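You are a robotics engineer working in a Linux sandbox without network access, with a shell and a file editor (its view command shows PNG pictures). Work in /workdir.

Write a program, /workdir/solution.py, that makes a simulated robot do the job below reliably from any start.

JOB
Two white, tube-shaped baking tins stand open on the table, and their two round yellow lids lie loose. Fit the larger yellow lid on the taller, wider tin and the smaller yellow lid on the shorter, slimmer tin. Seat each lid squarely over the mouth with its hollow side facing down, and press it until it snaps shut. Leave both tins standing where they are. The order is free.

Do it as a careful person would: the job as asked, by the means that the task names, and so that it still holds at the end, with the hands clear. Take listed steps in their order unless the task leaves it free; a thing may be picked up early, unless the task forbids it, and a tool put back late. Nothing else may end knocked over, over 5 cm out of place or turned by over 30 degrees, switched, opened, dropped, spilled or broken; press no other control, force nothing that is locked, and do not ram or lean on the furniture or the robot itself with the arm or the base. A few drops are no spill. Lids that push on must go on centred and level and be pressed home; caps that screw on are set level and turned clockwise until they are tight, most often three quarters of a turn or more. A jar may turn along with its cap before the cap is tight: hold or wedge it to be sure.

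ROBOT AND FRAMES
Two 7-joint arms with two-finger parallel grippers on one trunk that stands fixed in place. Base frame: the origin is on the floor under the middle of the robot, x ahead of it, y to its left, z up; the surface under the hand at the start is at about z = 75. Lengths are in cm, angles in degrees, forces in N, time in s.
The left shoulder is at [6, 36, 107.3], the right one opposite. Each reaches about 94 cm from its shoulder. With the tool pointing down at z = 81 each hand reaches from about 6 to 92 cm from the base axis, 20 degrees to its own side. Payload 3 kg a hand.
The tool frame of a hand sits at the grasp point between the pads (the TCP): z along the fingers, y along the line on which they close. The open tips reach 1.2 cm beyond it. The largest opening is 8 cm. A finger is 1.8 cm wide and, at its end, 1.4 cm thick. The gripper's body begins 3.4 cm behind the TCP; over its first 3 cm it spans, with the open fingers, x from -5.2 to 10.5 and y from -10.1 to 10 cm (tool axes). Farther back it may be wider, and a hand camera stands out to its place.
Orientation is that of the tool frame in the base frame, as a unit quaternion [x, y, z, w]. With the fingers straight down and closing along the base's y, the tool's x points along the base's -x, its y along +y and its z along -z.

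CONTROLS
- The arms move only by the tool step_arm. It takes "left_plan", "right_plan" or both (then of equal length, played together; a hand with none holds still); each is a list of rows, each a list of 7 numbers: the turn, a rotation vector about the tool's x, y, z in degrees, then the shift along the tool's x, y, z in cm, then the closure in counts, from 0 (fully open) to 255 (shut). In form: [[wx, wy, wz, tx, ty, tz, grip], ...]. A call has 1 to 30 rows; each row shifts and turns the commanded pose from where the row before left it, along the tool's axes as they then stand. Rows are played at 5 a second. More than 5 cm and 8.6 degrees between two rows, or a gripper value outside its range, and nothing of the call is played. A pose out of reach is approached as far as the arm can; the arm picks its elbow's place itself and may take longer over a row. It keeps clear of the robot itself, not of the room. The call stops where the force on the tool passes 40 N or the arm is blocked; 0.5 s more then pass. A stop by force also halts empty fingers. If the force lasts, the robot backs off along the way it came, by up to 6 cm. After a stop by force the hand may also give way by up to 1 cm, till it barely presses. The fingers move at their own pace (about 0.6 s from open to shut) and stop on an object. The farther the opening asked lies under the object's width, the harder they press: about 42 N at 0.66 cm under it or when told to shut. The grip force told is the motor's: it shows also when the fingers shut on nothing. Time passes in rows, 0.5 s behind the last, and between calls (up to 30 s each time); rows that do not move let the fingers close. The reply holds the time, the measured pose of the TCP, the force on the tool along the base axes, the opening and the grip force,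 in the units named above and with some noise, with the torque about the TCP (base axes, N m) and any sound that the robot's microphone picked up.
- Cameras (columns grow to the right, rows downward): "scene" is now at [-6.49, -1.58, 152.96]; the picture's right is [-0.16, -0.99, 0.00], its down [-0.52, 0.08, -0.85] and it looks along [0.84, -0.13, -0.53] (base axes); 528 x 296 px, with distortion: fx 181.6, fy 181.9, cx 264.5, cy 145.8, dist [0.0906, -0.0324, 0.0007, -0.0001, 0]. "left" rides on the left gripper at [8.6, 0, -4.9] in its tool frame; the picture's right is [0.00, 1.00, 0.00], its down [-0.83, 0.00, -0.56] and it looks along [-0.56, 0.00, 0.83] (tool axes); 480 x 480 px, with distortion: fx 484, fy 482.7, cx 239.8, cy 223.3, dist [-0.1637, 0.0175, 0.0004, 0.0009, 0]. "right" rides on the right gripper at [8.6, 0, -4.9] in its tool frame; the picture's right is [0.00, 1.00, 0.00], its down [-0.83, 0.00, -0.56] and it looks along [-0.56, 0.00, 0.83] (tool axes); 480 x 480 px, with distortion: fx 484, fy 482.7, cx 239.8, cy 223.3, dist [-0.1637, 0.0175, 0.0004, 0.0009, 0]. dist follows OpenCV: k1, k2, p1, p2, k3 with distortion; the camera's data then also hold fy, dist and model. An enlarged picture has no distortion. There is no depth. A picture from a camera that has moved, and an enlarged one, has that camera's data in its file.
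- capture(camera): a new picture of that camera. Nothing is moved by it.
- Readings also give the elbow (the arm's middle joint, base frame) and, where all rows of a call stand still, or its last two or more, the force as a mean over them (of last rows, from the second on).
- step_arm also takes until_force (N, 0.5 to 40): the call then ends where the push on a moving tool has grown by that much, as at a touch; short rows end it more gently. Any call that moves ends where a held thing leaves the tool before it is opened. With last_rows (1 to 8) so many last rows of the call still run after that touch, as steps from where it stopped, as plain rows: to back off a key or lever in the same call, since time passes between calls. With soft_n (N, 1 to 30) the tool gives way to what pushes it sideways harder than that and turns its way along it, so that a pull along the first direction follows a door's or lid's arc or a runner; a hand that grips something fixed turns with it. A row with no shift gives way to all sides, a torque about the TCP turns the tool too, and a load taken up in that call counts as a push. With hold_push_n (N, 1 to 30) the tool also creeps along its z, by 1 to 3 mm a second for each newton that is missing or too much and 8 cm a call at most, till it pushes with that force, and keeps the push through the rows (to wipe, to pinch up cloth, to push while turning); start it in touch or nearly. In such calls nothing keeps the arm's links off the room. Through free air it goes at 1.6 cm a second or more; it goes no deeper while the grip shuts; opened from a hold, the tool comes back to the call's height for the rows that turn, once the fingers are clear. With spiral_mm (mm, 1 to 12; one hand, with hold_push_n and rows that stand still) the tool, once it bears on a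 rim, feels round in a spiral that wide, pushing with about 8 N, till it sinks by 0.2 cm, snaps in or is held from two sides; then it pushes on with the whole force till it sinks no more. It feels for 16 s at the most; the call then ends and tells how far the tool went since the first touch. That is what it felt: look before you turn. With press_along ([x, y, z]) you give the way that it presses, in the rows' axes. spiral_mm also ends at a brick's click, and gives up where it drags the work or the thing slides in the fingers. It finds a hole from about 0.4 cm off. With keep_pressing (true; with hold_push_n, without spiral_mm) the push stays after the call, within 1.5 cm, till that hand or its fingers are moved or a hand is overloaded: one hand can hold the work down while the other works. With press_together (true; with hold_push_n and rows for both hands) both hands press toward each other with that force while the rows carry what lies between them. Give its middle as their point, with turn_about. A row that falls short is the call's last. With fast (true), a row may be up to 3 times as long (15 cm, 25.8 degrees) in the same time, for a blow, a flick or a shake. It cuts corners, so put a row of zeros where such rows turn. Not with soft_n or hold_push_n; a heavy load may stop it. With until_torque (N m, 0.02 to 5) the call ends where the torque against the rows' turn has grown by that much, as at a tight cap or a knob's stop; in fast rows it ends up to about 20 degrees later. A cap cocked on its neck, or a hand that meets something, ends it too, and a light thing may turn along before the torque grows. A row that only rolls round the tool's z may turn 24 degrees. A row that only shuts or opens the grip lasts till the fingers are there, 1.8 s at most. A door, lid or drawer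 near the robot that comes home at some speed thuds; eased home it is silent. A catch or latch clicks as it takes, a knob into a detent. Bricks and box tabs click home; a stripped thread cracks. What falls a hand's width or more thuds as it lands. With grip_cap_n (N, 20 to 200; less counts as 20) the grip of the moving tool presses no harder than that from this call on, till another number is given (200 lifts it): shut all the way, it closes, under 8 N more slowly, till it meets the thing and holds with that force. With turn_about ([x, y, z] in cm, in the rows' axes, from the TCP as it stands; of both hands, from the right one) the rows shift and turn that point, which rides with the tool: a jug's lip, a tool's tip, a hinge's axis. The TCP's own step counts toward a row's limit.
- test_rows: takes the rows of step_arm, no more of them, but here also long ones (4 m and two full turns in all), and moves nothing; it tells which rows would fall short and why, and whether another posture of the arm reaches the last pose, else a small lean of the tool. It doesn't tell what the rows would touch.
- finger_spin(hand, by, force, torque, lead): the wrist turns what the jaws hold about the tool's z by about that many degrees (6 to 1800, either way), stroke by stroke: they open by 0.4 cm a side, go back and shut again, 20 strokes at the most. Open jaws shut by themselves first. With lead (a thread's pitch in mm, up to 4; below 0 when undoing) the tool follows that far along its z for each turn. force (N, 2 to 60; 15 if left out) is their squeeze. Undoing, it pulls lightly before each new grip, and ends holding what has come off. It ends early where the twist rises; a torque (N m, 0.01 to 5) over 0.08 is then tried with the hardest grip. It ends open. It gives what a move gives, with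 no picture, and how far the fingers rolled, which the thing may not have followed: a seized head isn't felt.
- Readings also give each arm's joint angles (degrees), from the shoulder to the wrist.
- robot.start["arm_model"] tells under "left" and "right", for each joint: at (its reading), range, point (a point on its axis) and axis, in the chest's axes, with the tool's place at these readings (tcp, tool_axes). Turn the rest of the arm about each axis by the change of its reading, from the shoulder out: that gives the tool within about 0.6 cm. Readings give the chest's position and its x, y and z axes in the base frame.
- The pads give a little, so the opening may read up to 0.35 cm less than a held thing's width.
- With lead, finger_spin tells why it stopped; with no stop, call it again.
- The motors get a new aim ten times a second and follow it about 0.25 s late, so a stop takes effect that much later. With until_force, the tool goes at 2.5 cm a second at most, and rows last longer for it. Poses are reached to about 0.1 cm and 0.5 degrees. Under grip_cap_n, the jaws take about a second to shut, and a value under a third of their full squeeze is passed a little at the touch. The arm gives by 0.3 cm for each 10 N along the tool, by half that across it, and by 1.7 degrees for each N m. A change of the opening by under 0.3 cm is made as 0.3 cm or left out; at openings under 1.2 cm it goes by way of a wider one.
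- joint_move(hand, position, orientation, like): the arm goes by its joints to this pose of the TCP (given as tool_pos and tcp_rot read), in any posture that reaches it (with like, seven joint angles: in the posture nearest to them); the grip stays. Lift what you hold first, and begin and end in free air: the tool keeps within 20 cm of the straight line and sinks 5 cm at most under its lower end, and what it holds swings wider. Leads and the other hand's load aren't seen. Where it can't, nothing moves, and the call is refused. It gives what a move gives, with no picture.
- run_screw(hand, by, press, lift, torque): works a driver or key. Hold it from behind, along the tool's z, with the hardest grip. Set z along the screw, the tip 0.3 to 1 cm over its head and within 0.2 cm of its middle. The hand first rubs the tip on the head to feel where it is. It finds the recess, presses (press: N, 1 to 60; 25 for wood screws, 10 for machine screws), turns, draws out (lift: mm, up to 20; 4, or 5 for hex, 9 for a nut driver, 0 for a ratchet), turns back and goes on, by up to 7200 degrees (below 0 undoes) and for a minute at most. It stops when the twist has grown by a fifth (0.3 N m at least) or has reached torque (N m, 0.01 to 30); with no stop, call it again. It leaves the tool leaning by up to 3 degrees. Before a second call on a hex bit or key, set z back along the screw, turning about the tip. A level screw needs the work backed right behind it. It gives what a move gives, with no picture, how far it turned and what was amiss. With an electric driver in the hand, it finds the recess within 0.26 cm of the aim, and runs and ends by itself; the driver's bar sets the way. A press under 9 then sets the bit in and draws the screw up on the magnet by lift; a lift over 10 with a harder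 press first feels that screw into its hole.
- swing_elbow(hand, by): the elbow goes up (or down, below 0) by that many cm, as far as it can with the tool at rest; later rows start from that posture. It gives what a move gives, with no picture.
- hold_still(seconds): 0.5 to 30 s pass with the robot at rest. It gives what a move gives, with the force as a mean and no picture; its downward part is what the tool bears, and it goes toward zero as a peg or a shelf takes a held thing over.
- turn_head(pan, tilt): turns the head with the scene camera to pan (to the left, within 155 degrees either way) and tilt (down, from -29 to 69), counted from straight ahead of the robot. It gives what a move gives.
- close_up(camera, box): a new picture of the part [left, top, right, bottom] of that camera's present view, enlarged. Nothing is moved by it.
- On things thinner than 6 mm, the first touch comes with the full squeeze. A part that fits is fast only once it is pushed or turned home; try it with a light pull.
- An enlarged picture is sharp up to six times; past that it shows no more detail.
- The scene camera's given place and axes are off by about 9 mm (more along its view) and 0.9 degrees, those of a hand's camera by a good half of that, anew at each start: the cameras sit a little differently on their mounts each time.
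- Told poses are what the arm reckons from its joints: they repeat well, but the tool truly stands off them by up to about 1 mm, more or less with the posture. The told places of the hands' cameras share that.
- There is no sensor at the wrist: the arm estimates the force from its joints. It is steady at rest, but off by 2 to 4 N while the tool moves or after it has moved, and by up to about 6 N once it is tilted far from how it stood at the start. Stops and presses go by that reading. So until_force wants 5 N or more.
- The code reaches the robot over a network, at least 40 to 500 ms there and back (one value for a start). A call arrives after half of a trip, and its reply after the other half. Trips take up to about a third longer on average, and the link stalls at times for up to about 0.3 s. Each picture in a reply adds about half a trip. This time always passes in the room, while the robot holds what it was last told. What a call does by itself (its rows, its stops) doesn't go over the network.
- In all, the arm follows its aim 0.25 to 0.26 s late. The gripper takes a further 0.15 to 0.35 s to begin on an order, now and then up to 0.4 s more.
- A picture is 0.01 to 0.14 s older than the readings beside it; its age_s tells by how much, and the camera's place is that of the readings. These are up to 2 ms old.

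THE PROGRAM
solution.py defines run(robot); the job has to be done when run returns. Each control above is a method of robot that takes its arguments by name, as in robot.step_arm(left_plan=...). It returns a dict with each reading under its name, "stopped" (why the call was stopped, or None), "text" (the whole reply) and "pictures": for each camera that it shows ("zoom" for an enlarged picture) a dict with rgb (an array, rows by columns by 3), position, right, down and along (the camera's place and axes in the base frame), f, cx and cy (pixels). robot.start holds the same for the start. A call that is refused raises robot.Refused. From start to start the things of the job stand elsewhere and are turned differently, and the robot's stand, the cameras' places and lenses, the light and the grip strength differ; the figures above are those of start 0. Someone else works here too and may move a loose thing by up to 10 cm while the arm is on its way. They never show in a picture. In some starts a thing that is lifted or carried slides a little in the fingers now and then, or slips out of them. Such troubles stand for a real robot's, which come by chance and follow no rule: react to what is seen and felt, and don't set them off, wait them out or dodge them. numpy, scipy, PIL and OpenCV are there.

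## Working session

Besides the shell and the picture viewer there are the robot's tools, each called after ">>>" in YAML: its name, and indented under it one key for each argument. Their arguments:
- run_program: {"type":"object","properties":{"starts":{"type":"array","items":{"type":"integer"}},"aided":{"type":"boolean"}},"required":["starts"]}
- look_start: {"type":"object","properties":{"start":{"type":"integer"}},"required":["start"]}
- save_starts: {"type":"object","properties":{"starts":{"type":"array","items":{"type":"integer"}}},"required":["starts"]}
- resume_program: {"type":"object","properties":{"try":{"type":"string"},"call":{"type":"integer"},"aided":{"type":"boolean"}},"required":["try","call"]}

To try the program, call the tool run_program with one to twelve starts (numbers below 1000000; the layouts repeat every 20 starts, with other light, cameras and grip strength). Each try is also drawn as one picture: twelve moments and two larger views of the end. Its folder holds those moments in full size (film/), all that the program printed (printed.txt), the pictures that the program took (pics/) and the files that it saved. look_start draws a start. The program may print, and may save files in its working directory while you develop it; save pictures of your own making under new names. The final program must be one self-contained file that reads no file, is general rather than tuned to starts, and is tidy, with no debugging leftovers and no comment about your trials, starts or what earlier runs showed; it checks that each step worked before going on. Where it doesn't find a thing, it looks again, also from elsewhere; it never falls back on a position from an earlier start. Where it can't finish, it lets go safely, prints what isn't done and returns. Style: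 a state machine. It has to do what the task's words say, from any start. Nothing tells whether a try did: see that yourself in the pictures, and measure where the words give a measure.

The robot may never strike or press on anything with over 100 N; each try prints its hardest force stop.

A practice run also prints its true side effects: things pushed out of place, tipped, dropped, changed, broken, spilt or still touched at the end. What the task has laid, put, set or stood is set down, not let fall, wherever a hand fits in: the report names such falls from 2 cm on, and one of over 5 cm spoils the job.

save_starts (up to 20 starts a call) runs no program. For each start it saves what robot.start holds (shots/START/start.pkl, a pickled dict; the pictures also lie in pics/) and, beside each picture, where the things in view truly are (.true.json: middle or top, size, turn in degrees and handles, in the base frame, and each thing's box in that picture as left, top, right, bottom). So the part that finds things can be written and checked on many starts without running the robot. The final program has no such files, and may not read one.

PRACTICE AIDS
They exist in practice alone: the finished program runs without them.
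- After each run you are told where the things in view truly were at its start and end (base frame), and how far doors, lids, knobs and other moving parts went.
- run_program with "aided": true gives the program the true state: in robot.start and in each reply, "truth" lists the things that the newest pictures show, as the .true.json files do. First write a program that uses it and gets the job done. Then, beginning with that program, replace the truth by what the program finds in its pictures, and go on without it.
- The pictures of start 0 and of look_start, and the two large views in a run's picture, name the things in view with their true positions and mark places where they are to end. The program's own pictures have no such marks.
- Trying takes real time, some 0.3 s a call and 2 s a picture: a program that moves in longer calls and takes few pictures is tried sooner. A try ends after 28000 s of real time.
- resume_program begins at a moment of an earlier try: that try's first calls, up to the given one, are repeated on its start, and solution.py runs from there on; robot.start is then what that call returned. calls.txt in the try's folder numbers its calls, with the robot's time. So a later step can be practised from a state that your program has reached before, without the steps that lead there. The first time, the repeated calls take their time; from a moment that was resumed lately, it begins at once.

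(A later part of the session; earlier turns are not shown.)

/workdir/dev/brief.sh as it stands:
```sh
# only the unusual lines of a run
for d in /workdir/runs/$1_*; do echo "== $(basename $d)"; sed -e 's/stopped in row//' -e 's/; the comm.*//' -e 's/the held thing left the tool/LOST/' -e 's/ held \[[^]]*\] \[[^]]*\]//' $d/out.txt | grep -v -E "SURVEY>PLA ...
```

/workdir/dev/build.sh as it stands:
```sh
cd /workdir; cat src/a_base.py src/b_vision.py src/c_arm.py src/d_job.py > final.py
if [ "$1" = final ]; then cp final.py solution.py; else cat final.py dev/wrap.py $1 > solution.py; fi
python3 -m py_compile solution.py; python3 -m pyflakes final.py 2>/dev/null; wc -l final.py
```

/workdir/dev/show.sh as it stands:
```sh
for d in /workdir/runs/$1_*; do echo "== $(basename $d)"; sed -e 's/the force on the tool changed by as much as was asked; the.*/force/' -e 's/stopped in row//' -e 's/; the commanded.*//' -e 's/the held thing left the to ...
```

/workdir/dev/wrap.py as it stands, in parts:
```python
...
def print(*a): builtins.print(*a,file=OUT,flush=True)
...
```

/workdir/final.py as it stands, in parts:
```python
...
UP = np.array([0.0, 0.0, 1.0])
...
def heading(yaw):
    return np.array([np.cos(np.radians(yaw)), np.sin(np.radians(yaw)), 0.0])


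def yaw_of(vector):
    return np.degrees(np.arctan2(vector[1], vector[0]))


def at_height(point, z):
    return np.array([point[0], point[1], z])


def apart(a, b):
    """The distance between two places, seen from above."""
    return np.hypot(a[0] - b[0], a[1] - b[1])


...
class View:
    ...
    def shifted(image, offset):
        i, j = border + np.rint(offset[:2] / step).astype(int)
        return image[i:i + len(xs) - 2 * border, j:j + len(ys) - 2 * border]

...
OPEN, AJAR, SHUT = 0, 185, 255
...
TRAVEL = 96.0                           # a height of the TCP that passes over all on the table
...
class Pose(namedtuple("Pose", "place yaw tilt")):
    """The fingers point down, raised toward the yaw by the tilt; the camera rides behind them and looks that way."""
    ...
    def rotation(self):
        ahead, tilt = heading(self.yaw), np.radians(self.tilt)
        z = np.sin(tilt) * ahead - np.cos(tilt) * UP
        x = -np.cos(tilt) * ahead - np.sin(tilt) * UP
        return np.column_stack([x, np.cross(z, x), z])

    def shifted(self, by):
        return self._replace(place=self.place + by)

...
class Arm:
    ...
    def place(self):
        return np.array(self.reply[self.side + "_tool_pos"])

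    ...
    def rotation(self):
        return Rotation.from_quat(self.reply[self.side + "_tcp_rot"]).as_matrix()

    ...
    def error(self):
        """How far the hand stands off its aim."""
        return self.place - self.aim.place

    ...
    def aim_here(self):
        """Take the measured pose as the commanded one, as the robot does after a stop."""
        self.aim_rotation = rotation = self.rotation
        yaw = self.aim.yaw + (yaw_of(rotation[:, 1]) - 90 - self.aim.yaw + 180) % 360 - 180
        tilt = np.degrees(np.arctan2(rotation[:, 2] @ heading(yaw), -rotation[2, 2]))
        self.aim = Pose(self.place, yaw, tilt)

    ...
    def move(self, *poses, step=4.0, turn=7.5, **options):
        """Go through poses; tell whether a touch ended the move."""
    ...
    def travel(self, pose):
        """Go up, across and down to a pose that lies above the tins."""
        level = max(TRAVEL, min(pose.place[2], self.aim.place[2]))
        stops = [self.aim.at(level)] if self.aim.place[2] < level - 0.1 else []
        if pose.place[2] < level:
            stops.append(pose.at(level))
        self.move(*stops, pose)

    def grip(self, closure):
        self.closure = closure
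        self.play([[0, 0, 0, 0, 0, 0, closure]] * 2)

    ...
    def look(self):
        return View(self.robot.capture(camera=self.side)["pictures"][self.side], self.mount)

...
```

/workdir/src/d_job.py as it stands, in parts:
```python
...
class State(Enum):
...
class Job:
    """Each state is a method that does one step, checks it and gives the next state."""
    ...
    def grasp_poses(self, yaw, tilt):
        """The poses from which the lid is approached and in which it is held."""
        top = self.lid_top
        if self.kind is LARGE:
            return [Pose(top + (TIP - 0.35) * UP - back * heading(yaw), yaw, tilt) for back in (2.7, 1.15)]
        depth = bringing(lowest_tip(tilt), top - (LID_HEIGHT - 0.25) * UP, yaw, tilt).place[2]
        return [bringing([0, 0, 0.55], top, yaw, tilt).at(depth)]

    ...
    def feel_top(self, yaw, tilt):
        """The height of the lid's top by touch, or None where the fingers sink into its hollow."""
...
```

>>> run_program:
  starts: [110,113,115,117,118,105]
  aided: true

```text
start 110: the program ran to its end; ended at 266 s after 164 calls; force stops 0; side effects: none; picture: runs/045_start110/film.png
truly, at the start (base frame, cm): cocoa tin middle [67.8, 10.8, 81.3], turned -122.0 degrees; empty baking powder tin middle [79.1, -11.5, 80.0], turned 28.0 degrees; lid middle [70.0, 26.0, 75.9], turned -90.0 degrees; lid middle [68.0, -2.0, 75.9], turned -90.0 degrees; lid middle [92.0, 37.0, 85.3], turned -80.0 degrees
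truly, at the end (base frame, cm): cocoa tin middle [67.9, 10.8, 81.3], turned -122.0 degrees; empty baking powder tin middle [79.1, -11.5, 80.0], turned 28.0 degrees

start 113: the program ran to its end; ended at 487 s after 276 calls; force stops 1, the hardest at 40 N; side effects: none; picture: runs/045_start113/film.png
truly, at the start (base frame, cm): cocoa tin middle [69.2, 31.1, 81.3], turned -6.0 degrees; empty baking powder tin middle [67.2, -40.8, 80.0], turned -98.0 degrees; lid middle [65.0, 21.0, 75.9], turned -90.0 degrees; lid middle [63.0, -7.0, 75.9], turned -90.0 degrees; lid middle [87.0, 32.0, 85.3], turned -80.0 degrees; choc spread jar middle [87.0, 32.0, 80.5], turned -80.0 degrees; teaspoon middle [85.0, 20.0, 75.7], turned -15.0 degrees
truly, at the end (base frame, cm): cocoa tin middle [69.2, 31.1, 81.3], turned -6.0 degrees; empty baking powder tin middle [67.2, -40.8, 80.0], turned -99.0 degrees; lid middle [67.2, -40.8, 84.5], turned 10.0 degrees
truly, parts that move: kitchen scale tare button slides from 0 (shut) to 2 (open) mm: -0 at the start, -0 to -0 on the way, -0 at the end; dial turns from 0 (shut) to 355 (open) degrees: 0 at the start, 0 to 0 on the way, 0 at the end

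start 115: the program ran to its end; ended at 286 s after 165 calls; force stops 0; side effects: none; picture: runs/045_start115/film.png
truly, at the start (base frame, cm): cocoa tin middle [56.2, 4.9, 81.3], turned 57.0 degrees; empty baking powder tin middle [52.9, -22.6, 80.0], turned 83.0 degrees; lid middle [82.0, 32.0, 85.3], turned -80.0 degrees; lid middle [60.0, 21.0, 75.9], turned -90.0 degrees; choc spread jar middle [82.0, 32.0, 80.5], turned -80.0 degrees; teaspoon middle [80.0, 20.0, 75.7], turned -15.0 degrees; lid middle [58.0, -7.0, 75.9], turned -90.0 degrees
truly, at the end (base frame, cm): cocoa tin middle [56.3, 4.9, 81.3], turned 55.0 degrees; empty baking powder tin middle [52.9, -22.6, 80.0], turned 83.0 degrees; lid middle [52.9, -22.6, 84.5], turned -17.0 degrees
truly, parts that move: kitchen scale tare button slides from 0 (shut) to 2 (open) mm: -0 at the start, -0 to -0 on the way, -0 at the end

start 117: the program ran to its end; ended at 364 s after 225 calls; force stops 0; side effects: none; picture: runs/045_start117/film.png
truly, at the start (base frame, cm): cocoa tin middle [55.8, 7.6, 81.3], turned -99.0 degrees; empty baking powder tin middle [71.3, -20.2, 80.0], turned 146.0 degrees; lid middle [65.0, 26.0, 75.9], turned -90.0 degrees; lid middle [63.0, -2.0, 75.9], turned -90.0 degrees; lid middle [87.0, 37.0, 85.3], turned -80.0 degrees
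truly, at the end (base frame, cm): cocoa tin middle [55.8, 7.6, 81.3], turned -99.0 degrees; empty baking powder tin middle [71.3, -20.2, 80.0], turned 146.0 degrees
truly, parts that move: kitchen scale tare button slides from 0 (shut) to 2 (open) mm: -0 at the start, -0 to -0 on the way, -0 at the end

start 118: the program ran to its end; ended at 373 s after 225 calls; force stops 0; side effects: none; picture: runs/045_start118/film.png
truly, at the start (base frame, cm): cocoa tin middle [55.4, 9.9, 81.3], turned 131.0 degrees; empty baking powder tin middle [68.9, -24.0, 80.0], turned -101.0 degrees; lid middle [60.0, 26.0, 75.9], turned -90.0 degrees; lid middle [58.0, -2.0, 75.9], turned -90.0 degrees; lid middle [82.0, 37.0, 85.3], turned -80.0 degrees; teaspoon middle [80.0, 25.0, 75.7], turned -15.0 degrees; choc spread jar middle [82.0, 37.0, 80.5], turned -80.0 degrees
truly, at the end (base frame, cm): cocoa tin middle [55.4, 9.9, 81.3], turned 131.0 degrees; empty baking powder tin middle [69.1, -23.8, 80.0], turned -101.0 degrees; lid middle [69.1, -23.8, 84.5], turned 134.0 degrees; lid middle [82.0, 37.0, 85.3], turned -80.0 degrees
truly, parts that move: kitchen scale tare button slides from 0 (shut) to 2 (open) mm: -0 at the start, -0 to -0 on the way, -0 at the end

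start 105: the program ran to its end; ended at 468 s after 294 calls; force stops 1, the hardest at 40 N; side effects: none; picture: runs/045_start105/film.png
truly, at the start (base frame, cm): cocoa tin middle [88.0, 11.2, 81.3], turned -149.0 degrees; empty baking powder tin middle [63.4, -22.9, 80.0], turned 39.0 degrees; lid middle [65.0, 26.0, 75.9], turned -90.0 degrees; lid middle [63.0, -2.0, 75.9], turned -90.0 degrees; lid middle [87.0, 37.0, 85.3], turned -80.0 degrees
truly, at the end (base frame, cm): cocoa tin middle [88.3, 11.3, 81.3], turned -149.0 degrees; empty baking powder tin middle [63.4, -23.0, 80.0], turned 41.0 degrees; lid middle [63.4, -23.0, 84.5], turned -94.0 degrees
```

```bash
cd /workdir; bash dev/brief.sh 045 130 "MEASURE_LID>GRASP|INSPECT>PRESS" | head -120
```

```text
== 045_start105
18/11 Tl GRASP>RECOVER lid [64.99 25.92 75.97] 0 e[-0.01 -0.08  0.07] 0 w7.53 g0.2 y-10 t0 touch
angle 200
staging  12 (left hand): LOST
staged lean [' (left hand): LOST
84/33 Tl GRASP>None lid [79.4   8.22 75.97] 0 e[-0.1  -0.08  0.07] 0 touch (left hand): the force on the tool passed its limit a
GRASP:  1 (left hand): the force on the tool passed its limit at 40 N (the readings are from after the stop)
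116/43 Tl GRASP>DRAG lid [80.34  8.44 76.15] 0 e[-0.06 -0.06  0.25] 0
116/43 Tl DRAG>SURVEY from [80.34  8.44] to [80.28 10.  ] y20 t22
CARRY:  4 (left hand): LOST
angle 40
staged near []
247/85 tr GRASP>DRAG lid [ 68.24 -18.69  76.14] 0 e[-0.16  0.11  0.24] 0
247/85 tr DRAG>SURVEY from [ 68.24 -18.69] to [70.55 -9.1 ] y216 t22 touch
time 467.9
== 045_start110
31/12 Tl CARRY>PUT_DOWN tin [62.39  4.96] e[-5.41 -5.84] w7.56 g18.9 y-29 t7 e[-0.09  0.1   0.07] 7
34/12 Tl PUT_DOWN>None (left hand): LOST
PUT_DOWN:  7 (left hand): LOST
35/12 Tl RECOVER>PUT_DOWN
36/12 Tl PUT_DOWN>RELEASE touch
39/13 Tl RELEASE>SURVEY
staged invert ['thud']
time 265.6
== 045_start113
angle 260
staging  5 (left hand): LOST
staged lean ['(left hand): LOST
40/15 Tl GRASP>None lid [62.45 19.27 75.93] 0 e[-0.05 -0.03  0.03] 0 touch (left hand): the force on the tool passed its limit a
GRASP:  2 (left hand): the force on the tool passed its limit at 40 N (the readings are from after the stop)
61/18 Tl GRASP>DRAG lid [74.25 19.97 76.  ] 0 e[-0.05 -0.13  0.1 ] 0
62/18 Tl DRAG>None from [74.25 19.97] to [75.74 26.48] y-213 t22 touch
DRAG: the hand met something on its way down
75/21 Tl GRASP>DRAG lid [74.25 19.97 76.01] 0 e[-0.05 -0.13  0.11] 0
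76/21 Tl DRAG>None from [74.25 19.97] to [75.68 26.4 ] y-213 t22 touch
DRAG: the hand met something on its way down
89/24 Tl GRASP>DRAG lid [74.21 19.99 75.93] 0 e[-0.09 -0.11  0.03] 0
90/24 Tl DRAG>None from [74.21 19.99] to [75.53 26.4 ] y-213 t22 touch
DRAG: the hand met something on its way down
103/27 Tl GRASP>DRAG lid [74.21 20.02 75.99] 0 e[-0.09 -0.08  0.09] 0
104/27 Tl DRAG>None from [74.21 20.02] to [75.79 26.47] y-213 t22 touch
DRAG: the hand met something on its way down
117/30 Tl GRASP>DRAG lid [74.22 20.   75.97] 0 e[-0.08 -0.1   0.07] 0
118/30 Tl DRAG>None from [74.22 20.  ] to [75.61 26.55] y-213 t22 touch
DRAG: the hand met something on its way down
131/33 Tl GRASP>DRAG lid [74.23 20.   75.99] 0 e[-0.07 -0.1   0.09] 0
132/33 Tl DRAG>None from [74.23 20.  ] to [75.7  26.35] y-213 t22 touch
DRAG: the hand met something on its way down
145/36 Tl GRASP>DRAG lid [74.2  20.01 75.98] 0 e[-0.1  -0.09  0.08] 0
146/36 Tl DRAG>None from [74.2  20.01] to [75.72 26.52] y-213 t22 touch
DRAG: the hand met something on its way down
159/39 Tl GRASP>DRAG lid [74.22 20.02 75.99] 0 e[-0.08 -0.08  0.09] 0
160/39 Tl DRAG>None from [74.22 20.02] to [75.58 26.41] y-213 t22 touch
DRAG: the hand met something on its way down
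173/42 Tl GRASP>DRAG lid [74.2  20.   75.99] 0 e[-0.1  -0.1   0.09] 0
Giving up on the large lid.
174/42 Tl GIVE_UP>CHOOSE
angle 60
staging  11 (right hand): LOST
staged near ['thud', ' (right hand): LOST
212/57 tr GRASP>PINCH lid [ 63.8  -13.14  75.98] 3 e[ 0.8  -6.14  0.08] 0
219/57 tr PINCH>STAND_UP w0.38 g36.2 y22 t22
225/57 tr STAND_UP>MEASURE_LID lid [ 63.8  -13.14  78.4 ] 90 e[ 0.8  -6.14  2.5 ] 0 touch
232/58 tr MEASURE_LID>TOPPLE lid [ 63.91 -12.89  78.12] 91 e[ 0.21  0.11 -0.28] 90
234/58 tr TOPPLE>SURVEY
The large lid is NOT fitted.
time 486.7
== 045_start115
angle 40
staging  4 (left hand): LOST
staged lean ['(left hand): LOST
angle 280
staged near []
112/35 tr GRASP>DRAG lid [ 54.15 -29.04  76.06] 0 e[-0.15 -0.04  0.16] 0
112/35 tr DRAG>SURVEY from [ 54.15 -29.04] to [ 55.69 -34.76] y108 t22 touch touch
145/43 tr INSPECT>NUDGE lid [ 52.67 -22.63  85.53] 11 e[-0.03 -0.03  0.03] 12
time 285.8
== 045_start117
5/9 Tl MEASURE_TIN>MEASURE_TIN tin [55.72  7.54] e[-0.08 -0.06]
29/18 Tl GRASP>None lid [64.83 25.92 75.92] 0 e[-0.17 -0.08  0.02] 0 touch (left hand): LOST
GRASP:  2 (left hand): LOST
50/22 Tl GRASP>RECOVER lid [71.38 24.71 75.91] 0 e[-0.22 -0.09  0.01] 0 w7.51 g0.2 y-10 t0 touch
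72/26 Tl GRASP>RECOVER lid [72.38 24.58 75.88] 0 e[-0.12 -0.12 -0.02] 0 w7.5 g0.1 y-10 t0 touch
staged invert ['thud']
130/41 Tr GRASP>PINCH lid [70.96 -2.82 76.25] 4 e[-0.14 -0.02  0.35] 180
137/41 Tr PINCH>STAND_UP w0.4 g34.3 y-43 t22
143/41 Tr STAND_UP>MEASURE_LID lid [ 64.96 -14.82  79.3 ] 90 e[ -6.14 -12.02   3.4 ] 180 touch
151/42 Tr MEASURE_LID>TOPPLE lid [ 64.4  -15.64  79.11] 91 e[ 0.1   0.06 -0.19] 90
153/42 Tr TOPPLE>GIVE_UP
Giving up on the large lid.
153/42 Tr GIVE_UP>CHOOSE
angle 260
staged lean []
The large lid is NOT fitted.
time 363.7
== 045_start118
18/11 Tl GRASP>RECOVER lid [59.93 25.99 75.95] 0 e[-0.07 -0.01  0.05] 0 w7.45 g0.0 y-10 t0 touch
40/15 Tl GRASP>RECOVER lid [60.9  25.8  75.95] 0 e[-0.1   0.    0.05] 0 w7.51 g0.1 y-10 t0 touch
62/19 Tl GRASP>None lid [61.97 25.64 75.94] 0 e[-0.13  0.04  0.04] 0 touch (left hand): LOST
GRASP:  2 (left hand): LOST
96/24 Tl CARRY>PUT_DOWN tin [47.45 10.78] e[-7.95  0.88] w7.75 g18.7 y-31 t7 e[-0.04 -0.02  0.01] 7
99/24 Tl PUT_DOWN>RELEASE touch
102/25 Tl RELEASE>SURVEY
staging  16 (right hand): the arm was blocked (hand on something outside)
staged invert [' (right hand): the arm was blocked (hand on something', 'thud']
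time 373.0
```

```bash
cd /workdir && for d in runs/03[1-9]_* runs/04[02-5]_*; do grep -H -E " T[lr] GRASP>(CARRY|RECOVER|None)" $d/out.txt | sed -e 's/runs.//; s/_start/ /; s/.out.txt:[0-9/]*//; s/ lid \[[^]]*\] [0-9]* / /; s/(left hand): //; s/(right hand): //; s/the held thing left.*/LOST/; s/the force on the tool.*/FORCE/; s/ touch//; s/held//; s/GRASP>//' ; done | tr -s ' ' | cut -c1-100
```

```text
031 102 Tl None e[-0.16 -0.12 0.17] 0
031 6 Tl None e[-0.1 0.01 0.21] 0
031 64 Tl None e[-0.16 -0.08 0.28] 0
031 80 Tl None e[-0.11 -0.04 0.17] 0
032 102 Tl CARRY e[-0.06 -0.04 0.06] 0 [-1.36 -0.06 1.79] [-0.3 0. ] w7.76 g18.8 y-59 t0
032 102 Tl CARRY e[-0.07 -0.03 0.06] 0 [-1.41 -0.01 1.8 ] [-0.5 0.1] w7.76 g17.8 y-69 t0
032 102 Tl CARRY e[-0.03 -0.08 0.05] 0 [-1.33 0.02 1.8 ] [-0.3 0. ] w7.76 g18.5 y-59 t0
032 6 Tl CARRY e[-0.06 -0.02 -0.01] 0 [-1.34 -0.04 1.78] [-0.1 0. ] w7.68 g16.8 y-14 t0
032 64 Tl CARRY e[-0.09 -0.04 0.06] 0 [-1.32 0.02 1.77] [ 0.1 -0.1] w7.74 g18.5 y-7 t0
032 80 Tl CARRY e[-0.03 -0.02 0.1 ] 0 [-1.41 0.02 1.8 ] [-0.4 -0.1] w7.68 g18.8 y-19 t0
032 80 Tl CARRY e[-0.08 -0.05 0.1 ] 0 [-1.39 0.04 1.78] [-0.1 0. ] w7.74 g18.4 y-19 t0
036 101 Tl CARRY e[-0.01 0. 0.05] 0 [-1.35 -0.03 1.78] [-0. -0.1] w7.59 g17.2 y-36 t0
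036 101 Tl CARRY e[-0.05 0.06 0.05] 0 [-1.41 0.04 1.79] [-0.5 0. ] w7.59 g18.0 y-6 t0
036 107 Tl CARRY e[-0.04 0.08 0.02] 0 [-1.35 0.06 1.8 ] [-0.2 0.2] w7.76 g18.7 y-19 t0
036 107 Tl CARRY e[-0.02 0.09 0.04] 0 [-1.41 0.04 1.8 ] [-0. 0.2] w7.77 g17.0 y-63 t0
036 108 Tl CARRY e[-0.03 -0.07 0.08] 0 [-1.35 0.02 1.78] [-0.5 -0. ] w7.71 g18.6 y-19 t0
036 108 Tl CARRY e[-0.01 -0.02 0.08] 0 [-1.5 0.03 1.82] [-0.3 0.1] w7.74 g17.4 y-84 t0
036 83 Tr CARRY e[ 0.02 -0.04 0.04] 0 [-1.37 -0.04 1.8 ] [-0.4 -0. ] w7.79 g17.8 y41 t0
036 83 Tr CARRY e[0.03 0.01 0.06] 0 [-1.31 0.01 1.78] [-0.3 0. ] w7.7 g17.4 y37 t0
040 101 Tl None e[-0.02 -0. 0.04] 0 LOST
040 101 Tl CARRY e[-0.02 0.03 0.04] 0 [-1.41 0.03 1.81] [-0.2 0. ] w7.78 g18.6 y-14 t0
040 101 Tl CARRY e[-0.02 0.06 0.02] 0 [-1.47 -0.01 1.82] [-0.2 0. ] w7.7 g18.3 y-111 t0
040 107 Tl CARRY e[-0.04 0.07 0.02] 0 [-1.36 0.02 1.8 ] [-0.6 0.1] w7.76 g17.8 y-19 t0
040 107 Tl CARRY e[-0. 0.12 0.02] 0 [-1.35 0. 1.79] [-0.1 0.1] w7.74 g17.4 y-30 t0
040 108 Tl CARRY e[-0.02 -0.07 0.04] 0 [-1.35 0.01 1.81] [-0.5 -0. ] w7.74 g17.6 y-19 t0
040 83 Tr CARRY e[-0.02 -0.04 0.04] 0 [-1.31 -0.04 1.8 ] [-0.3 0. ] w7.79 g17.4 y41 t0
040 83 Tr CARRY e[-0.02 0.04 0.04] 0 [-1.36 -0.02 1.8 ] [0. 0.] w7.77 g18.1 y-32 t0
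042 108 Tl CARRY e[-0. -0.07 0.05] 0 [-1.35 0.05 1.82] [-0.3 0.1] w7.71 g18.5 y-19 t0
042 91 Tl CARRY e[-0. -0.03 0.06] 0 [-1.41 0.02 1.79] [-0.4 -0.1] w7.75 g18.1 y-50 t0
042 94 Tl CARRY e[-0.08 0.03 0.01] 0 [-1.33 0.03 1.8 ] [-0.3 0. ] w7.73 g17.6 y-14 t0
042 94 Tl CARRY e[-0.07 0.03 0.03] 0 [-1.35 0.1 1.78] [-0.3 0.2] w7.8 g19.6 y-14 t0
043 108 Tl CARRY e[-0.01 -0.07 0.04] 0 [-1.4 -0.06 1.81] [-0.3 0.1] w7.74 g16.9 y-19 t0
043 108 Tr CARRY e[ 0.14 -0.04 0. ] 0 [-1.51 0.1 1.81] [-0.2 -0. ] w7.8 g18.9 y111 t0
043 91 Tl CARRY e[-0.05 -0.03 0.05] 0 [-1.4 0.07 1.8 ] [-0.3 -0. ] w7.75 g17.4 y-50 t0
043 91 Tl CARRY e[ 0.1 -0.06 0.01] 0 [-1.5 0.04 1.78] [ 0.5 -0. ] w7.71 g18.0 y-184 t0
044 91 Tl CARRY e[-0.02 -0.01 0.06] 0 [-1.44 0. 1.78] [-0.1 0. ] w7.77 g18.1 y-50 t0
044 91 Tl CARRY e[ 0.07 -0.01 0.04] 0 [-1.47 0.05 1.8 ] [ 0.2 -0.1] w7.75 g20.9 y-192 t0
045 105 Tl RECOVER e[-0.01 -0.08 0.07] 0 [-1.41 -0.01 1.78] [-0.2 0. ] w7.53 g0.2 y-10 t0
045 105 Tl CARRY e[ 0.02 -0.06 0.05] 0 [-1.35 0.02 1.79] [-0.4 -0.1] w7.7 g20.1 y-10 t0
045 105 Tl None e[-0.1 -0.08 0.07] 0 FORCE
045 105 Tl CARRY e[-0.04 -0.11 0.05] 0 [-1.46 0.07 1.82] [-0.4 -0.1] w7.7 g17.4 y-16 t0
045 105 Tl CARRY e[ 0.01 -0.05 0.07] 0 [-1.39 0.01 1.79] [-0.4 -0.1] w7.73 g19.4 y-16 t0
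045 110 Tl CARRY e[0. 0.02 0.04] 0 [-1.45 -0.07 1.8 ] [-0.1 0. ] w7.57 g18.9 y-9 t0
045 110 Tl CARRY e[-0.07 0.06 0.03] 0 [-1.37 0.06 1.81] [-0.5 0. ] w7.77 g19.1 y-9 t0
045 113 Tl CARRY e[-0.06 -0.12 0.05] 0 [-1.37 0.05 1.8 ] [-0.1 -0. ] w7.64 g17.3 y36 t0
045 113 Tl None e[-0.05 -0.03 0.03] 0 FORCE
045 115 Tl CARRY e[-0.03 -0.12 0.06] 0 [-1.42 0.02 1.8 ] [0. 0.] w7.8 g18.4 y-16 t0
045 115 Tl CARRY e[-0.07 -0.12 0.07] 0 [-1.39 0.02 1.8 ] [-0.4 -0.1] w7.73 g18.6 y-16 t0
045 117 Tl None e[-0.17 -0.08 0.02] 0 LOST
045 117 Tl RECOVER e[-0.22 -0.09 0.01] 0 [-1.33 0. 1.79] [-0.6 -0.1] w7.51 g0.2 y-10 t0
045 117 Tl RECOVER e[-0.12 -0.12 -0.02] 0 [-1.37 0.03 1.75] [0.2 0.2] w7.5 g0.1 y-10 t0
045 117 Tl CARRY e[-0.18 -0.09 -0.01] 0 [-1.38 0.02 1.8 ] [-0. -0.1] w7.78 g18.5 y-9 t0
045 118 Tl RECOVER e[-0.07 -0.01 0.05] 0 [-1.44 -0.01 1.79] [-0.5 0. ] w7.45 g0.0 y-10 t0
045 118 Tl RECOVER e[-0.1 0. 0.05] 0 [-1.39 0. 1.77] [-0.3 0. ] w7.51 g0.1 y-10 t0
045 118 Tl None e[-0.13 0.04 0.04] 0 LOST
045 118 Tl CARRY e[-0.06 -0.03 0.05] 0 [-1.4 -0.02 1.8 ] [-0.3 0. ] w7.75 g18.1 y-11 t0
045 118 Tl CARRY e[-0.07 0.01 0.04] 0 [-1.37 -0.04 1.78] [-0.3 0. ] w7.75 g18.6 y-11 t0
```

```bash
cd /workdir && sed -n '17,34p' runs/045_start118/calls.txt | cut -c1-200; ls runs/045_start118 runs/045_start118/film | tr '\n' ' ' | cut -c1-1500
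```

```text
17 25.1 s step_arm
18 25.3 s capture
19 25.8 s test_rows
20 27.2 s step_arm
21 33.0 s step_arm
22 33.2 s capture
23 35.1 s step_arm
24 37.4 s step_arm
25 38.4 s step_arm
26 39.9 s step_arm
27 41.3 s step_arm
28 43.7 s step_arm
29 44.6 s step_arm
30 46.2 s step_arm
31 47.3 s step_arm
32 48.5 s step_arm
33 50.1 s step_arm
34 51.4 s step_arm
runs/045_start118: 00SURVEY.png 01SURVEY.png 02MEASURE_TIN.png 03MEASURE_TIN.png 04MEASURE_TIN.png 05MEASURE_TIN.png 06MEASURE_TIN.png 07MEASURE_TIN.png 08MEASURE_TIN.png 09MEASURE_LID.png 10GRASP.png 11SURVEY.png 12SURVEY.png 13MEASURE_LID.png 14GRASP.png 15SURVEY.png 16SURVEY.png 17MEASURE_LID.png 18GRASP.png 19SURVEY.png 20SURVEY.png 21MEASURE_LID.png 22GRASP.png 23CARRY.png 24RELEASE.png 25SURVEY.png 26SURVEY.png 27MEASURE_TIN.png 28MEASURE_TIN.png 29MEASURE_TIN.png 30MEASURE_TIN.png 31MEASURE_TIN.png 32MEASURE_TIN.png 33MEASURE_TIN.png 34MEASURE_LID.png 35GRASP.png 36CARRY.png 37RELEASE.png 38INSPECT.png 39INSPECT.png 40INSPECT.png 41INSPECT.png 42SURVEY.png 43SURVEY.png 44MEASURE_TIN.png 45MEASURE_TIN.png 46MEASURE_TIN.png 47MEASURE_TIN.png 48MEASURE_TIN.png 49MEASURE_TIN.png 50MEASURE_TIN.png 51MEASURE_LID.png 52GRASP.png 53SURVEY.png 54SURVEY.png 55MEASURE_LID.png 56GRASP.png 57CARRY.png 58RELEASE.png 59INSPECT.png 60INSPECT.png 61INSPECT.png 62INSPECT.png calls.txt film film.png log.pkl out.txt pics printed.txt solution.py  runs/045_start118/film: 00_0s.png 01_19s.png 02_44s.png 03_62s.png 04_86s.png 05_105s.png 06_129s.png 07_170s.png 08_208s.png 09_256s.png 10_314s.png 11_373s.png 
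```

```bash
cd /workdir && ls dev *.md *.txt 2>/dev/null | tr '\n' ' '; cat > dev/x7.py <<'EOF'
# trace the crown grasp
def take_by_crown(self, approach, hold):
    arm=self.arm;sp=self.robot
    def say(w):
        arm.look();t=sp.T.get('L');c=arm.rotation.T@(np.array(t['centre'])-arm.place)
        print(f'   {w:8s} z{arm.place[2]:.2f} aim{arm.aim.place[2]:.2f} lid {c} yaw{t["yaw"]} tilt{t["tilt"]} w{arm.width} g{arm.squeeze} f{arm.reply[arm.side+"_force"]}')
    try:
        arm.closure = OPEN
        arm.move(approach.shifted(1.2 * UP), step=0.5)
        arm.move(approach.shifted(0.2 * UP), step=0.4);say('down')
        hold = hold.shifted(-0.7 * arm.error[2] * UP)
        eased = hold.shifted(-0.3 * heading(hold.yaw))
        arm.move(hold.shifted(0.2 * UP), hold.shifted(0.2 * UP), eased.shifted(0.2 * UP), step=0.3);say('slid')
        arm.move(eased.shifted(-0.15 * UP));say('rest')
        arm.grip(16);say('grip')
        arm.grip(16);say('grip')
    except Interrupted:
        say('stop');raise
Job.take_by_crown=take_by_crown
N=[0]
def carry(self):
    N[0]+=1
    if N[0]>=2: return State.DONE
    return State.RELEASE
Job.carry=carry
EOF
bash dev/build.sh dev/x7.py
```

```text
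dev: brief.sh build.sh data.py e1.py e10.py e11.py e12.py e13.py e14.py e15.py e16.py e17.py e18.py e2.py e3.py e4.py e5.py e6.py e7.py e8.py e9.py kin.py lib0.py lib1.py mock.py mont.py show.sh sub.py t1.py t2.py t3.py t4.py t5.py t6.py t7.py t8.py u1.py u2.py u3.py u4.py u5.py v0.py v9.py wrap.py x1.py x2.py x3.py x4.py x5.py x6.py 1280 final.py
```

>>> run_program:
  starts: [118,117,108]
  aided: true

```text
start 118: the program ran to its end; ended at 125 s after 90 calls; force stops 0; side effects: cocoa/cap is still touched; picture: runs/046_start118/film.png
truly, at the start (base frame, cm): cocoa tin middle [55.4, 9.9, 81.3], turned 131.0 degrees; empty baking powder tin middle [68.9, -24.0, 80.0], turned -101.0 degrees; lid middle [60.0, 26.0, 75.9], turned -90.0 degrees; lid middle [58.0, -2.0, 75.9], turned -90.0 degrees; lid middle [82.0, 37.0, 85.3], turned -80.0 degrees; teaspoon middle [80.0, 25.0, 75.7], turned -15.0 degrees; choc spread jar middle [82.0, 37.0, 80.5], turned -80.0 degrees
truly, at the end (base frame, cm): cocoa tin middle [55.4, 9.9, 81.3], turned 131.0 degrees; empty baking powder tin middle [68.9, -24.0, 80.0], turned -101.0 degrees; lid middle [62.4, 25.2, 75.9], turned -80.0 degrees; teaspoon middle [80.0, 25.0, 75.7], turned -15.0 degrees; choc spread jar middle [82.0, 37.0, 80.5], turned -80.0 degrees; lid middle [82.0, 37.0, 85.3], turned -80.0 degrees; lid middle [58.0, -2.0, 75.9], turned -90.0 degrees; kitchen scale tare button middle [85.8, 49.9, 76.9], slid to -0.0 (shut 0.0, open 0.2); mug middle [98.9, 11.3, 79.8], turned -20.0 degrees
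truly, parts that move: kitchen scale tare button slides from 0 (shut) to 2 (open) mm: -0 at the start, -0 to -0 on the way, -0 at the end

start 117: the program ran to its end; ended at 88 s after 74 calls; force stops 0; side effects: cocoa/cap is still touched; picture: runs/046_start117/film.png
truly, at the start (base frame, cm): cocoa tin middle [55.8, 7.6, 81.3], turned -99.0 degrees; empty baking powder tin middle [71.3, -20.2, 80.0], turned 146.0 degrees; lid middle [65.0, 26.0, 75.9], turned -90.0 degrees; lid middle [63.0, -2.0, 75.9], turned -90.0 degrees; lid middle [87.0, 37.0, 85.3], turned -80.0 degrees
truly, at the end (base frame, cm): cocoa tin middle [55.8, 7.6, 81.3], turned -99.0 degrees; empty baking powder tin middle [71.3, -20.2, 80.0], turned 146.0 degrees; lid middle [65.6, 25.9, 75.9], turned -96.0 degrees; teaspoon middle [85.0, 25.0, 75.7], turned -15.0 degrees; choc spread jar middle [87.0, 37.0, 80.5], turned -80.0 degrees; lid middle [87.0, 37.0, 85.3], turned -80.0 degrees; lid middle [63.0, -2.0, 75.9], turned -90.0 degrees; kitchen scale tare button middle [90.8, 49.9, 76.9], slid to -0.0 (shut 0.0, open 0.2); mug middle [103.9, 11.3, 79.8], turned -20.0 degrees
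truly, parts that move: kitchen scale tare button slides from 0 (shut) to 2 (open) mm: -0 at the start, -0 to -0 on the way, -0 at the end

start 108: the program ran to its end; ended at 83 s after 63 calls; force stops 0; side effects: cocoa/cap is still touched; picture: runs/046_start108/film.png
truly, at the start (base frame, cm): cocoa tin middle [63.9, -2.2, 81.3], turned 164.0 degrees; empty baking powder tin middle [61.9, -28.3, 80.0], turned -59.0 degrees; lid middle [65.0, 16.0, 75.9], turned -90.0 degrees; lid middle [63.0, -12.0, 75.9], turned -90.0 degrees
truly, at the end (base frame, cm): cocoa tin middle [63.9, -2.2, 81.3], turned 164.0 degrees; empty baking powder tin middle [61.9, -28.3, 80.0], turned -59.0 degrees; lid middle [65.5, 15.6, 75.9], turned -89.0 degrees; teaspoon middle [85.0, 15.0, 75.7], turned -15.0 degrees; choc spread jar middle [87.0, 27.0, 80.5], turned -80.0 degrees; lid middle [87.0, 27.0, 85.3], turned -80.0 degrees; lid middle [63.0, -12.0, 75.9], turned -90.0 degrees; kitchen scale tare button middle [90.8, 39.9, 76.9], slid to -0.0 (shut 0.0, open 0.2); mug middle [103.9, 1.3, 79.8], turned -20.0 degrees
truly, parts that move: kitchen scale tare button slides from 0 (shut) to 2 (open) mm: -0 at the start, -0 to -0 on the way, -0 at the end
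```

```bash
cd /workdir; bash dev/show.sh 046 130 | grep -E "==|^   |GRASP>" | head -90
```

```text
== 046_start108
   down     z77.97 aim77.90 lid [-2.66  0.12  2.08] yaw-90.0 tilt0 w7.95 g0.1 f[0.2, -1.0, 0.3]
   slid     z77.91 aim77.85 lid [-1.79 -0.02  2.01] yaw-90.0 tilt0 w7.95 g0.0 f[-0.3, -0.2, -0.9]
   rest     z77.76 aim77.50 lid [-1.74 -0.02  1.87] yaw-90.0 tilt0 w7.97 g0.3 f[1.2, -0.8, 2.5]
   grip     z77.76 aim77.50 lid [-1.72 -0.01  1.86] yaw-90.0 tilt0 w7.74 g17.5 f[-0.3, -1.6, 3.4]
   grip     z77.75 aim77.50 lid [-1.74 -0.01  1.86] yaw-89.0 tilt0 w7.74 g17.1 f[-0.8, -0.2, 6.6]
18/16 Tl GRASP>CARRY lid [64.99 15.94 75.95] 0 e[-0.31  0.14  0.05] 0 held [-1.4   0.02  1.81] [-0.2  0. ] w7.74 g17.1 y-19 t0 tou
   down     z77.88 aim77.92 lid [-2.74  0.08  1.98] yaw-89.0 tilt0 w7.97 g0.2 f[-0.2, -0.9, 0.3]
   slid     z77.94 aim77.95 lid [-1.63  0.03  2.04] yaw-89.0 tilt0 w7.97 g0.1 f[-0.1, -1.0, -1.2]
   rest     z77.76 aim77.60 lid [-1.63  0.03  1.86] yaw-89.0 tilt0 w7.97 g0.0 f[-0.7, -0.8, 3.0]
   grip     z77.76 aim77.60 lid [-1.62  0.04  1.87] yaw-89.0 tilt0 w7.77 g18.0 f[-0.7, -1.0, 3.6]
   grip     z77.75 aim77.60 lid [-1.64 -0.04  1.86] yaw-89.0 tilt0 w7.77 g17.7 f[-1.3, -0.9, 5.3]
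45/26 Tl GRASP>CARRY lid [65.28 15.76 75.97] 0 e[-0.22  0.16  0.07] 0 held [-1.39  0.05  1.79] [-0.2  0. ] w7.77 g17.7 y-19 t0 tou
== 046_start117
   down     z77.87 aim77.84 lid [-2.79  0.09  1.97] yaw-90.0 tilt0 w8.0 g0.2 f[1.4, 1.7, 0.2]
   slid     z77.83 aim77.82 lid [-1.9   0.04  1.93] yaw-92.0 tilt0 w8.0 g0.1 f[0.6, 0.8, 0.4]
   rest     z77.69 aim77.47 lid [-1.89  0.06  1.79] yaw-92.0 tilt0 w8.0 g0.0 f[-0.9, -1.9, 3.4]
   grip     z77.69 aim77.47 lid [-1.92  0.18  1.8 ] yaw-93.0 tilt0 w7.73 g17.7 f[-1.2, -2.4, 4.6]
   grip     z77.69 aim77.47 lid [-1.97  0.11  1.79] yaw-94.0 tilt0 w7.68 g19.9 f[1.0, -3.0, 3.3]
29/23 Tl GRASP>CARRY lid [64.83 25.9  75.89] 0 e[-0.57  0.   -0.01] 0 held [-1.41  0.02  1.8 ] [-0.  -0.1] w7.68 g19.9 y-10 t0 tou
   down     z77.78 aim77.85 lid [-2.83  0.1   1.88] yaw-94.0 tilt0 w8.0 g0.0 f[-0.9, -0.4, 0.9]
   slid     z77.90 aim77.90 lid [-1.74  0.12  2.  ] yaw-95.0 tilt0 w8.0 g0.1 f[1.2, -2.1, -1.0]
   rest     z77.70 aim77.55 lid [-1.72  0.11  1.8 ] yaw-95.0 tilt0 w8.0 g0.1 f[-0.4, -1.6, 2.7]
   grip     z77.69 aim77.55 lid [-1.7   0.09  1.8 ] yaw-95.0 tilt0 w7.77 g18.9 f[-0.6, -2.3, 4.9]
   grip     z77.69 aim77.55 lid [-1.71  0.1   1.8 ] yaw-96.0 tilt0 w7.77 g17.9 f[0.5, -3.1, 3.4]
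56/33 Tl GRASP>CARRY lid [65.27 25.84 75.9 ] 0 e[-0.33 -0.06  0.  ] 0 held [-1.39 -0.02  1.8 ] [-0.2 -0.1] w7.77 g17.9 y-10 t0 tou
== 046_start118
   down     z77.85 aim77.90 lid [-2.67  0.04  1.95] yaw-90.0 tilt0 w7.96 g0.1 f[0.3, 1.1, 0.0]
   slid     z77.86 aim77.93 lid [-2.06 -0.03  1.96] yaw-90.0 tilt0 w7.96 g0.0 f[1.9, 0.3, -0.9]
   rest     z77.72 aim77.58 lid [-2.02 -0.03  1.82] yaw-90.0 tilt0 w7.96 g0.0 f[-0.3, 0.8, 3.2]
   grip     z77.69 aim77.58 lid [-2.87  0.06  1.7 ] yaw-79.0 tilt1 w7.45 g0.0 f[0.2, 0.3, 3.2]
   grip     z77.69 aim77.58 lid [-2.88  0.06  1.7 ] yaw-79.0 tilt1 w7.45 g0.1 f[0.2, 0.4, 3.2]
18/16 Tl GRASP>RECOVER lid [59.95 26.01 75.95] 0 e[-1.55  0.21 -0.05] 1 held [-1.32 -0.03  1.75] [-0.2 -0.2] w7.45 g0.1 y-10 t0 to
   down     z77.89 aim77.89 lid [-2.71 -0.06  1.99] yaw-82.0 tilt0 w7.99 g0.0 f[1.7, 0.7, -0.9]
   slid     z77.89 aim77.89 lid [-1.72  0.04  1.99] yaw-81.0 tilt0 w7.99 g0.0 f[0.4, 0.9, -1.4]
   rest     z77.75 aim77.54 lid [-1.72  0.04  1.85] yaw-81.0 tilt0 w7.99 g0.1 f[-2.4, 0.3, 4.6]
   grip     z77.75 aim77.54 lid [-1.69  0.02  1.86] yaw-81.0 tilt0 w7.79 g18.7 f[0.9, -0.6, 2.7]
   grip     z77.75 aim77.54 lid [-1.72  0.03  1.86] yaw-80.0 tilt0 w7.79 g18.5 f[0.1, -0.2, 3.0]
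45/25 Tl GRASP>CARRY lid [61.92 25.32 75.94] 0 e[-0.28  0.02  0.04] 0 held [-1.44  0.    1.82] [-0.3  0. ] w7.79 g18.5 y-11 t0 tou
   down     z77.89 aim77.88 lid [-2.86  0.02  1.98] yaw-80.0 tilt0 w7.99 g0.1 f[0.8, -0.4, 0.7]
   slid     z77.85 aim77.87 lid [-1.72  0.07  1.95] yaw-80.0 tilt0 w7.99 g0.1 f[0.0, 0.9, 0.2]
   rest     z77.73 aim77.52 lid [-1.69  0.08  1.83] yaw-80.0 tilt0 w7.99 g0.1 f[-2.3, 2.2, 4.1]
   grip     z77.73 aim77.52 lid [-1.74  0.02  1.83] yaw-80.0 tilt0 w7.75 g18.4 f[-1.3, 1.0, 3.3]
   grip     z77.72 aim77.52 lid [-1.72 -0.01  1.82] yaw-80.0 tilt0 w7.75 g18.4 f[-0.9, 0.1, 3.9]
72/35 Tl GRASP>CARRY lid [62.07 25.3  75.93] 0 e[-0.33  0.1   0.03] 0 held [-1.38  0.03  1.79] [-0.1  0. ] w7.75 g18.4 y-11 t0 tou
```

```bash
cd /workdir && cat > dev/x8.py <<'EOF'
# orientation sweep of the crown grasp
def measure_tin(self):
    arm=self.arm;sp=self.robot
    arm.travel(Pose(at_height(self.lid,TRAVEL),0,0));arm.look()
    home=np.array(sp.T['L']['centre'])
    def see():
        arm.look();t=sp.T['L'];return np.array(t['centre']),t['yaw'],t['tilt']
    def d(c): return -(arm.rotation.T@(c-arm.place))[0]
    c,ly,_=see();self.lid=np.r_[c,0,0]
    arm.travel(Pose(at_height(c,81),0,0));top=self.feel_top(0,0);print('top',top)
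    for rel,P in TRIALS:
        c,ly,tl=see()
        if tl>5 or apart(c,home)>15: break
        want=yaw_of(home-c) if apart(c,home)>3 else arm.aim.yaw
        yaw=min((ly+rel+90*k for k in range(-6,7) if -150<ly+rel+90*k<70),key=lambda y:abs((y-want+180)%360-180))
        self.lid=np.r_[c[:2],top-.9,0,0];approach,hold=self.grasp_poses(yaw,0);line=f'rel {rel:.1f} {P} y{yaw:.0f}'
        try:
            arm.closure=OPEN
            arm.move(approach.shifted(1.5*UP));arm.move(approach.shifted(P.get('h',.2)*UP),step=.4)
            hold=hold.shifted(-.7*arm.error[2]*UP-P.get('far',0)*-heading(yaw))
            arm.move(hold.shifted(P.get('h',.2)*UP),step=.3)
            c,ly2,_=see();line+=f' z{arm.place[2]-top-1.2:.2f} w{arm.width} d{d(c):.2f} dy{ly2-ly:.0f}'
            eased=hold.shifted(-P.get('b',.3)*heading(yaw))
            arm.move(eased.shifted(P.get('h',.2)*UP),eased.shifted(-P.get('p',.15)*UP),step=.3)
            arm.grip(P.get('g',16));arm.grip(P.get('g',16));line+=f' | w{arm.width} g{arm.squeeze}'
            if arm.squeeze>4:
                arm.move(eased.shifted(3*UP),step=3);c,_,tl=see();line+=f' | up d{d(c):.2f} t{tl} w{arm.width}'
                arm.move(eased.shifted(.1*UP),step=1)
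        except Interrupted as e: line+=' STOP '+str(e)[28:50];arm.aim_here()
        try: arm.grip(OPEN);arm.move(arm.aim.shifted(2*UP))
        except Interrupted: arm.aim_here()
        c,_,tl=see()
        if c[2]>76.3: line+=' STUCK';print(line);break
        print(line)
    return State.DONE
Job.measure_tin=measure_tin
EOF
echo "TRIALS=[(r,{}) for r in np.arange(0,46,2.)]" > /tmp/p.py; bash dev/build.sh "dev/x8.py /tmp/p.py"
```

```text
1280 final.py
```

>>> run_program:
  starts: [118,105]
  aided: true

```text
start 118: the program ran to its end; ended at 370 s after 321 calls; force stops 0; side effects: none; picture: runs/047_start118/film.png
truly, at the start (base frame, cm): cocoa tin middle [55.4, 9.9, 81.3], turned 131.0 degrees; empty baking powder tin middle [68.9, -24.0, 80.0], turned -101.0 degrees; lid middle [60.0, 26.0, 75.9], turned -90.0 degrees; lid middle [58.0, -2.0, 75.9], turned -90.0 degrees; lid middle [82.0, 37.0, 85.3], turned -80.0 degrees; teaspoon middle [80.0, 25.0, 75.7], turned -15.0 degrees; choc spread jar middle [82.0, 37.0, 80.5], turned -80.0 degrees
truly, at the end (base frame, cm): cocoa tin middle [58.9, 7.0, 81.3], turned 109.0 degrees; empty baking powder tin middle [68.9, -24.0, 80.0], turned -101.0 degrees; lid middle [60.8, 24.2, 75.9], turned -69.0 degrees; teaspoon middle [80.0, 25.0, 75.7], turned -15.0 degrees; lid middle [58.0, -2.0, 75.9], turned -90.0 degrees; choc spread jar middle [82.0, 37.0, 80.5], turned -80.0 degrees; lid middle [82.0, 37.0, 85.3], turned -80.0 degrees; kitchen scale tare button middle [85.8, 49.9, 76.9], slid to -0.0 (shut 0.0, open 0.2); mug middle [98.9, 11.3, 79.8], turned -20.0 degrees
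truly, parts that move: kitchen scale tare button slides from 0 (shut) to 2 (open) mm: -0 at the start, -0 to -0 on the way, -0 at the end

start 105: the program ran to its end; ended at 322 s after 308 calls; force stops 0; side effects: none; picture: runs/047_start105/film.png
truly, at the start (base frame, cm): cocoa tin middle [88.0, 11.2, 81.3], turned -149.0 degrees; empty baking powder tin middle [63.4, -22.9, 80.0], turned 39.0 degrees; lid middle [65.0, 26.0, 75.9], turned -90.0 degrees; lid middle [63.0, -2.0, 75.9], turned -90.0 degrees; lid middle [87.0, 37.0, 85.3], turned -80.0 degrees
truly, at the end (base frame, cm): cocoa tin middle [88.0, 11.2, 81.3], turned -149.0 degrees; empty baking powder tin middle [63.4, -22.9, 80.0], turned 39.0 degrees; lid middle [68.2, 23.8, 75.9], turned -82.0 degrees; teaspoon middle [85.0, 25.0, 75.7], turned -15.0 degrees; choc spread jar middle [87.0, 37.0, 80.5], turned -80.0 degrees; lid middle [87.0, 37.0, 85.3], turned -80.0 degrees; lid middle [63.0, -2.0, 75.9], turned -90.0 degrees; kitchen scale tare button middle [90.8, 49.9, 76.9], slid to -0.0 (shut 0.0, open 0.2); mug middle [103.9, 11.3, 79.8], turned -20.0 degrees; salt drum middle [111.4, 25.5, 84.0], turned -65.0 degrees
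truly, parts that move: kitchen scale tare button slides from 0 (shut) to 2 (open) mm: -0 at the start, -0 to -0 on the way, -0 at the end
```

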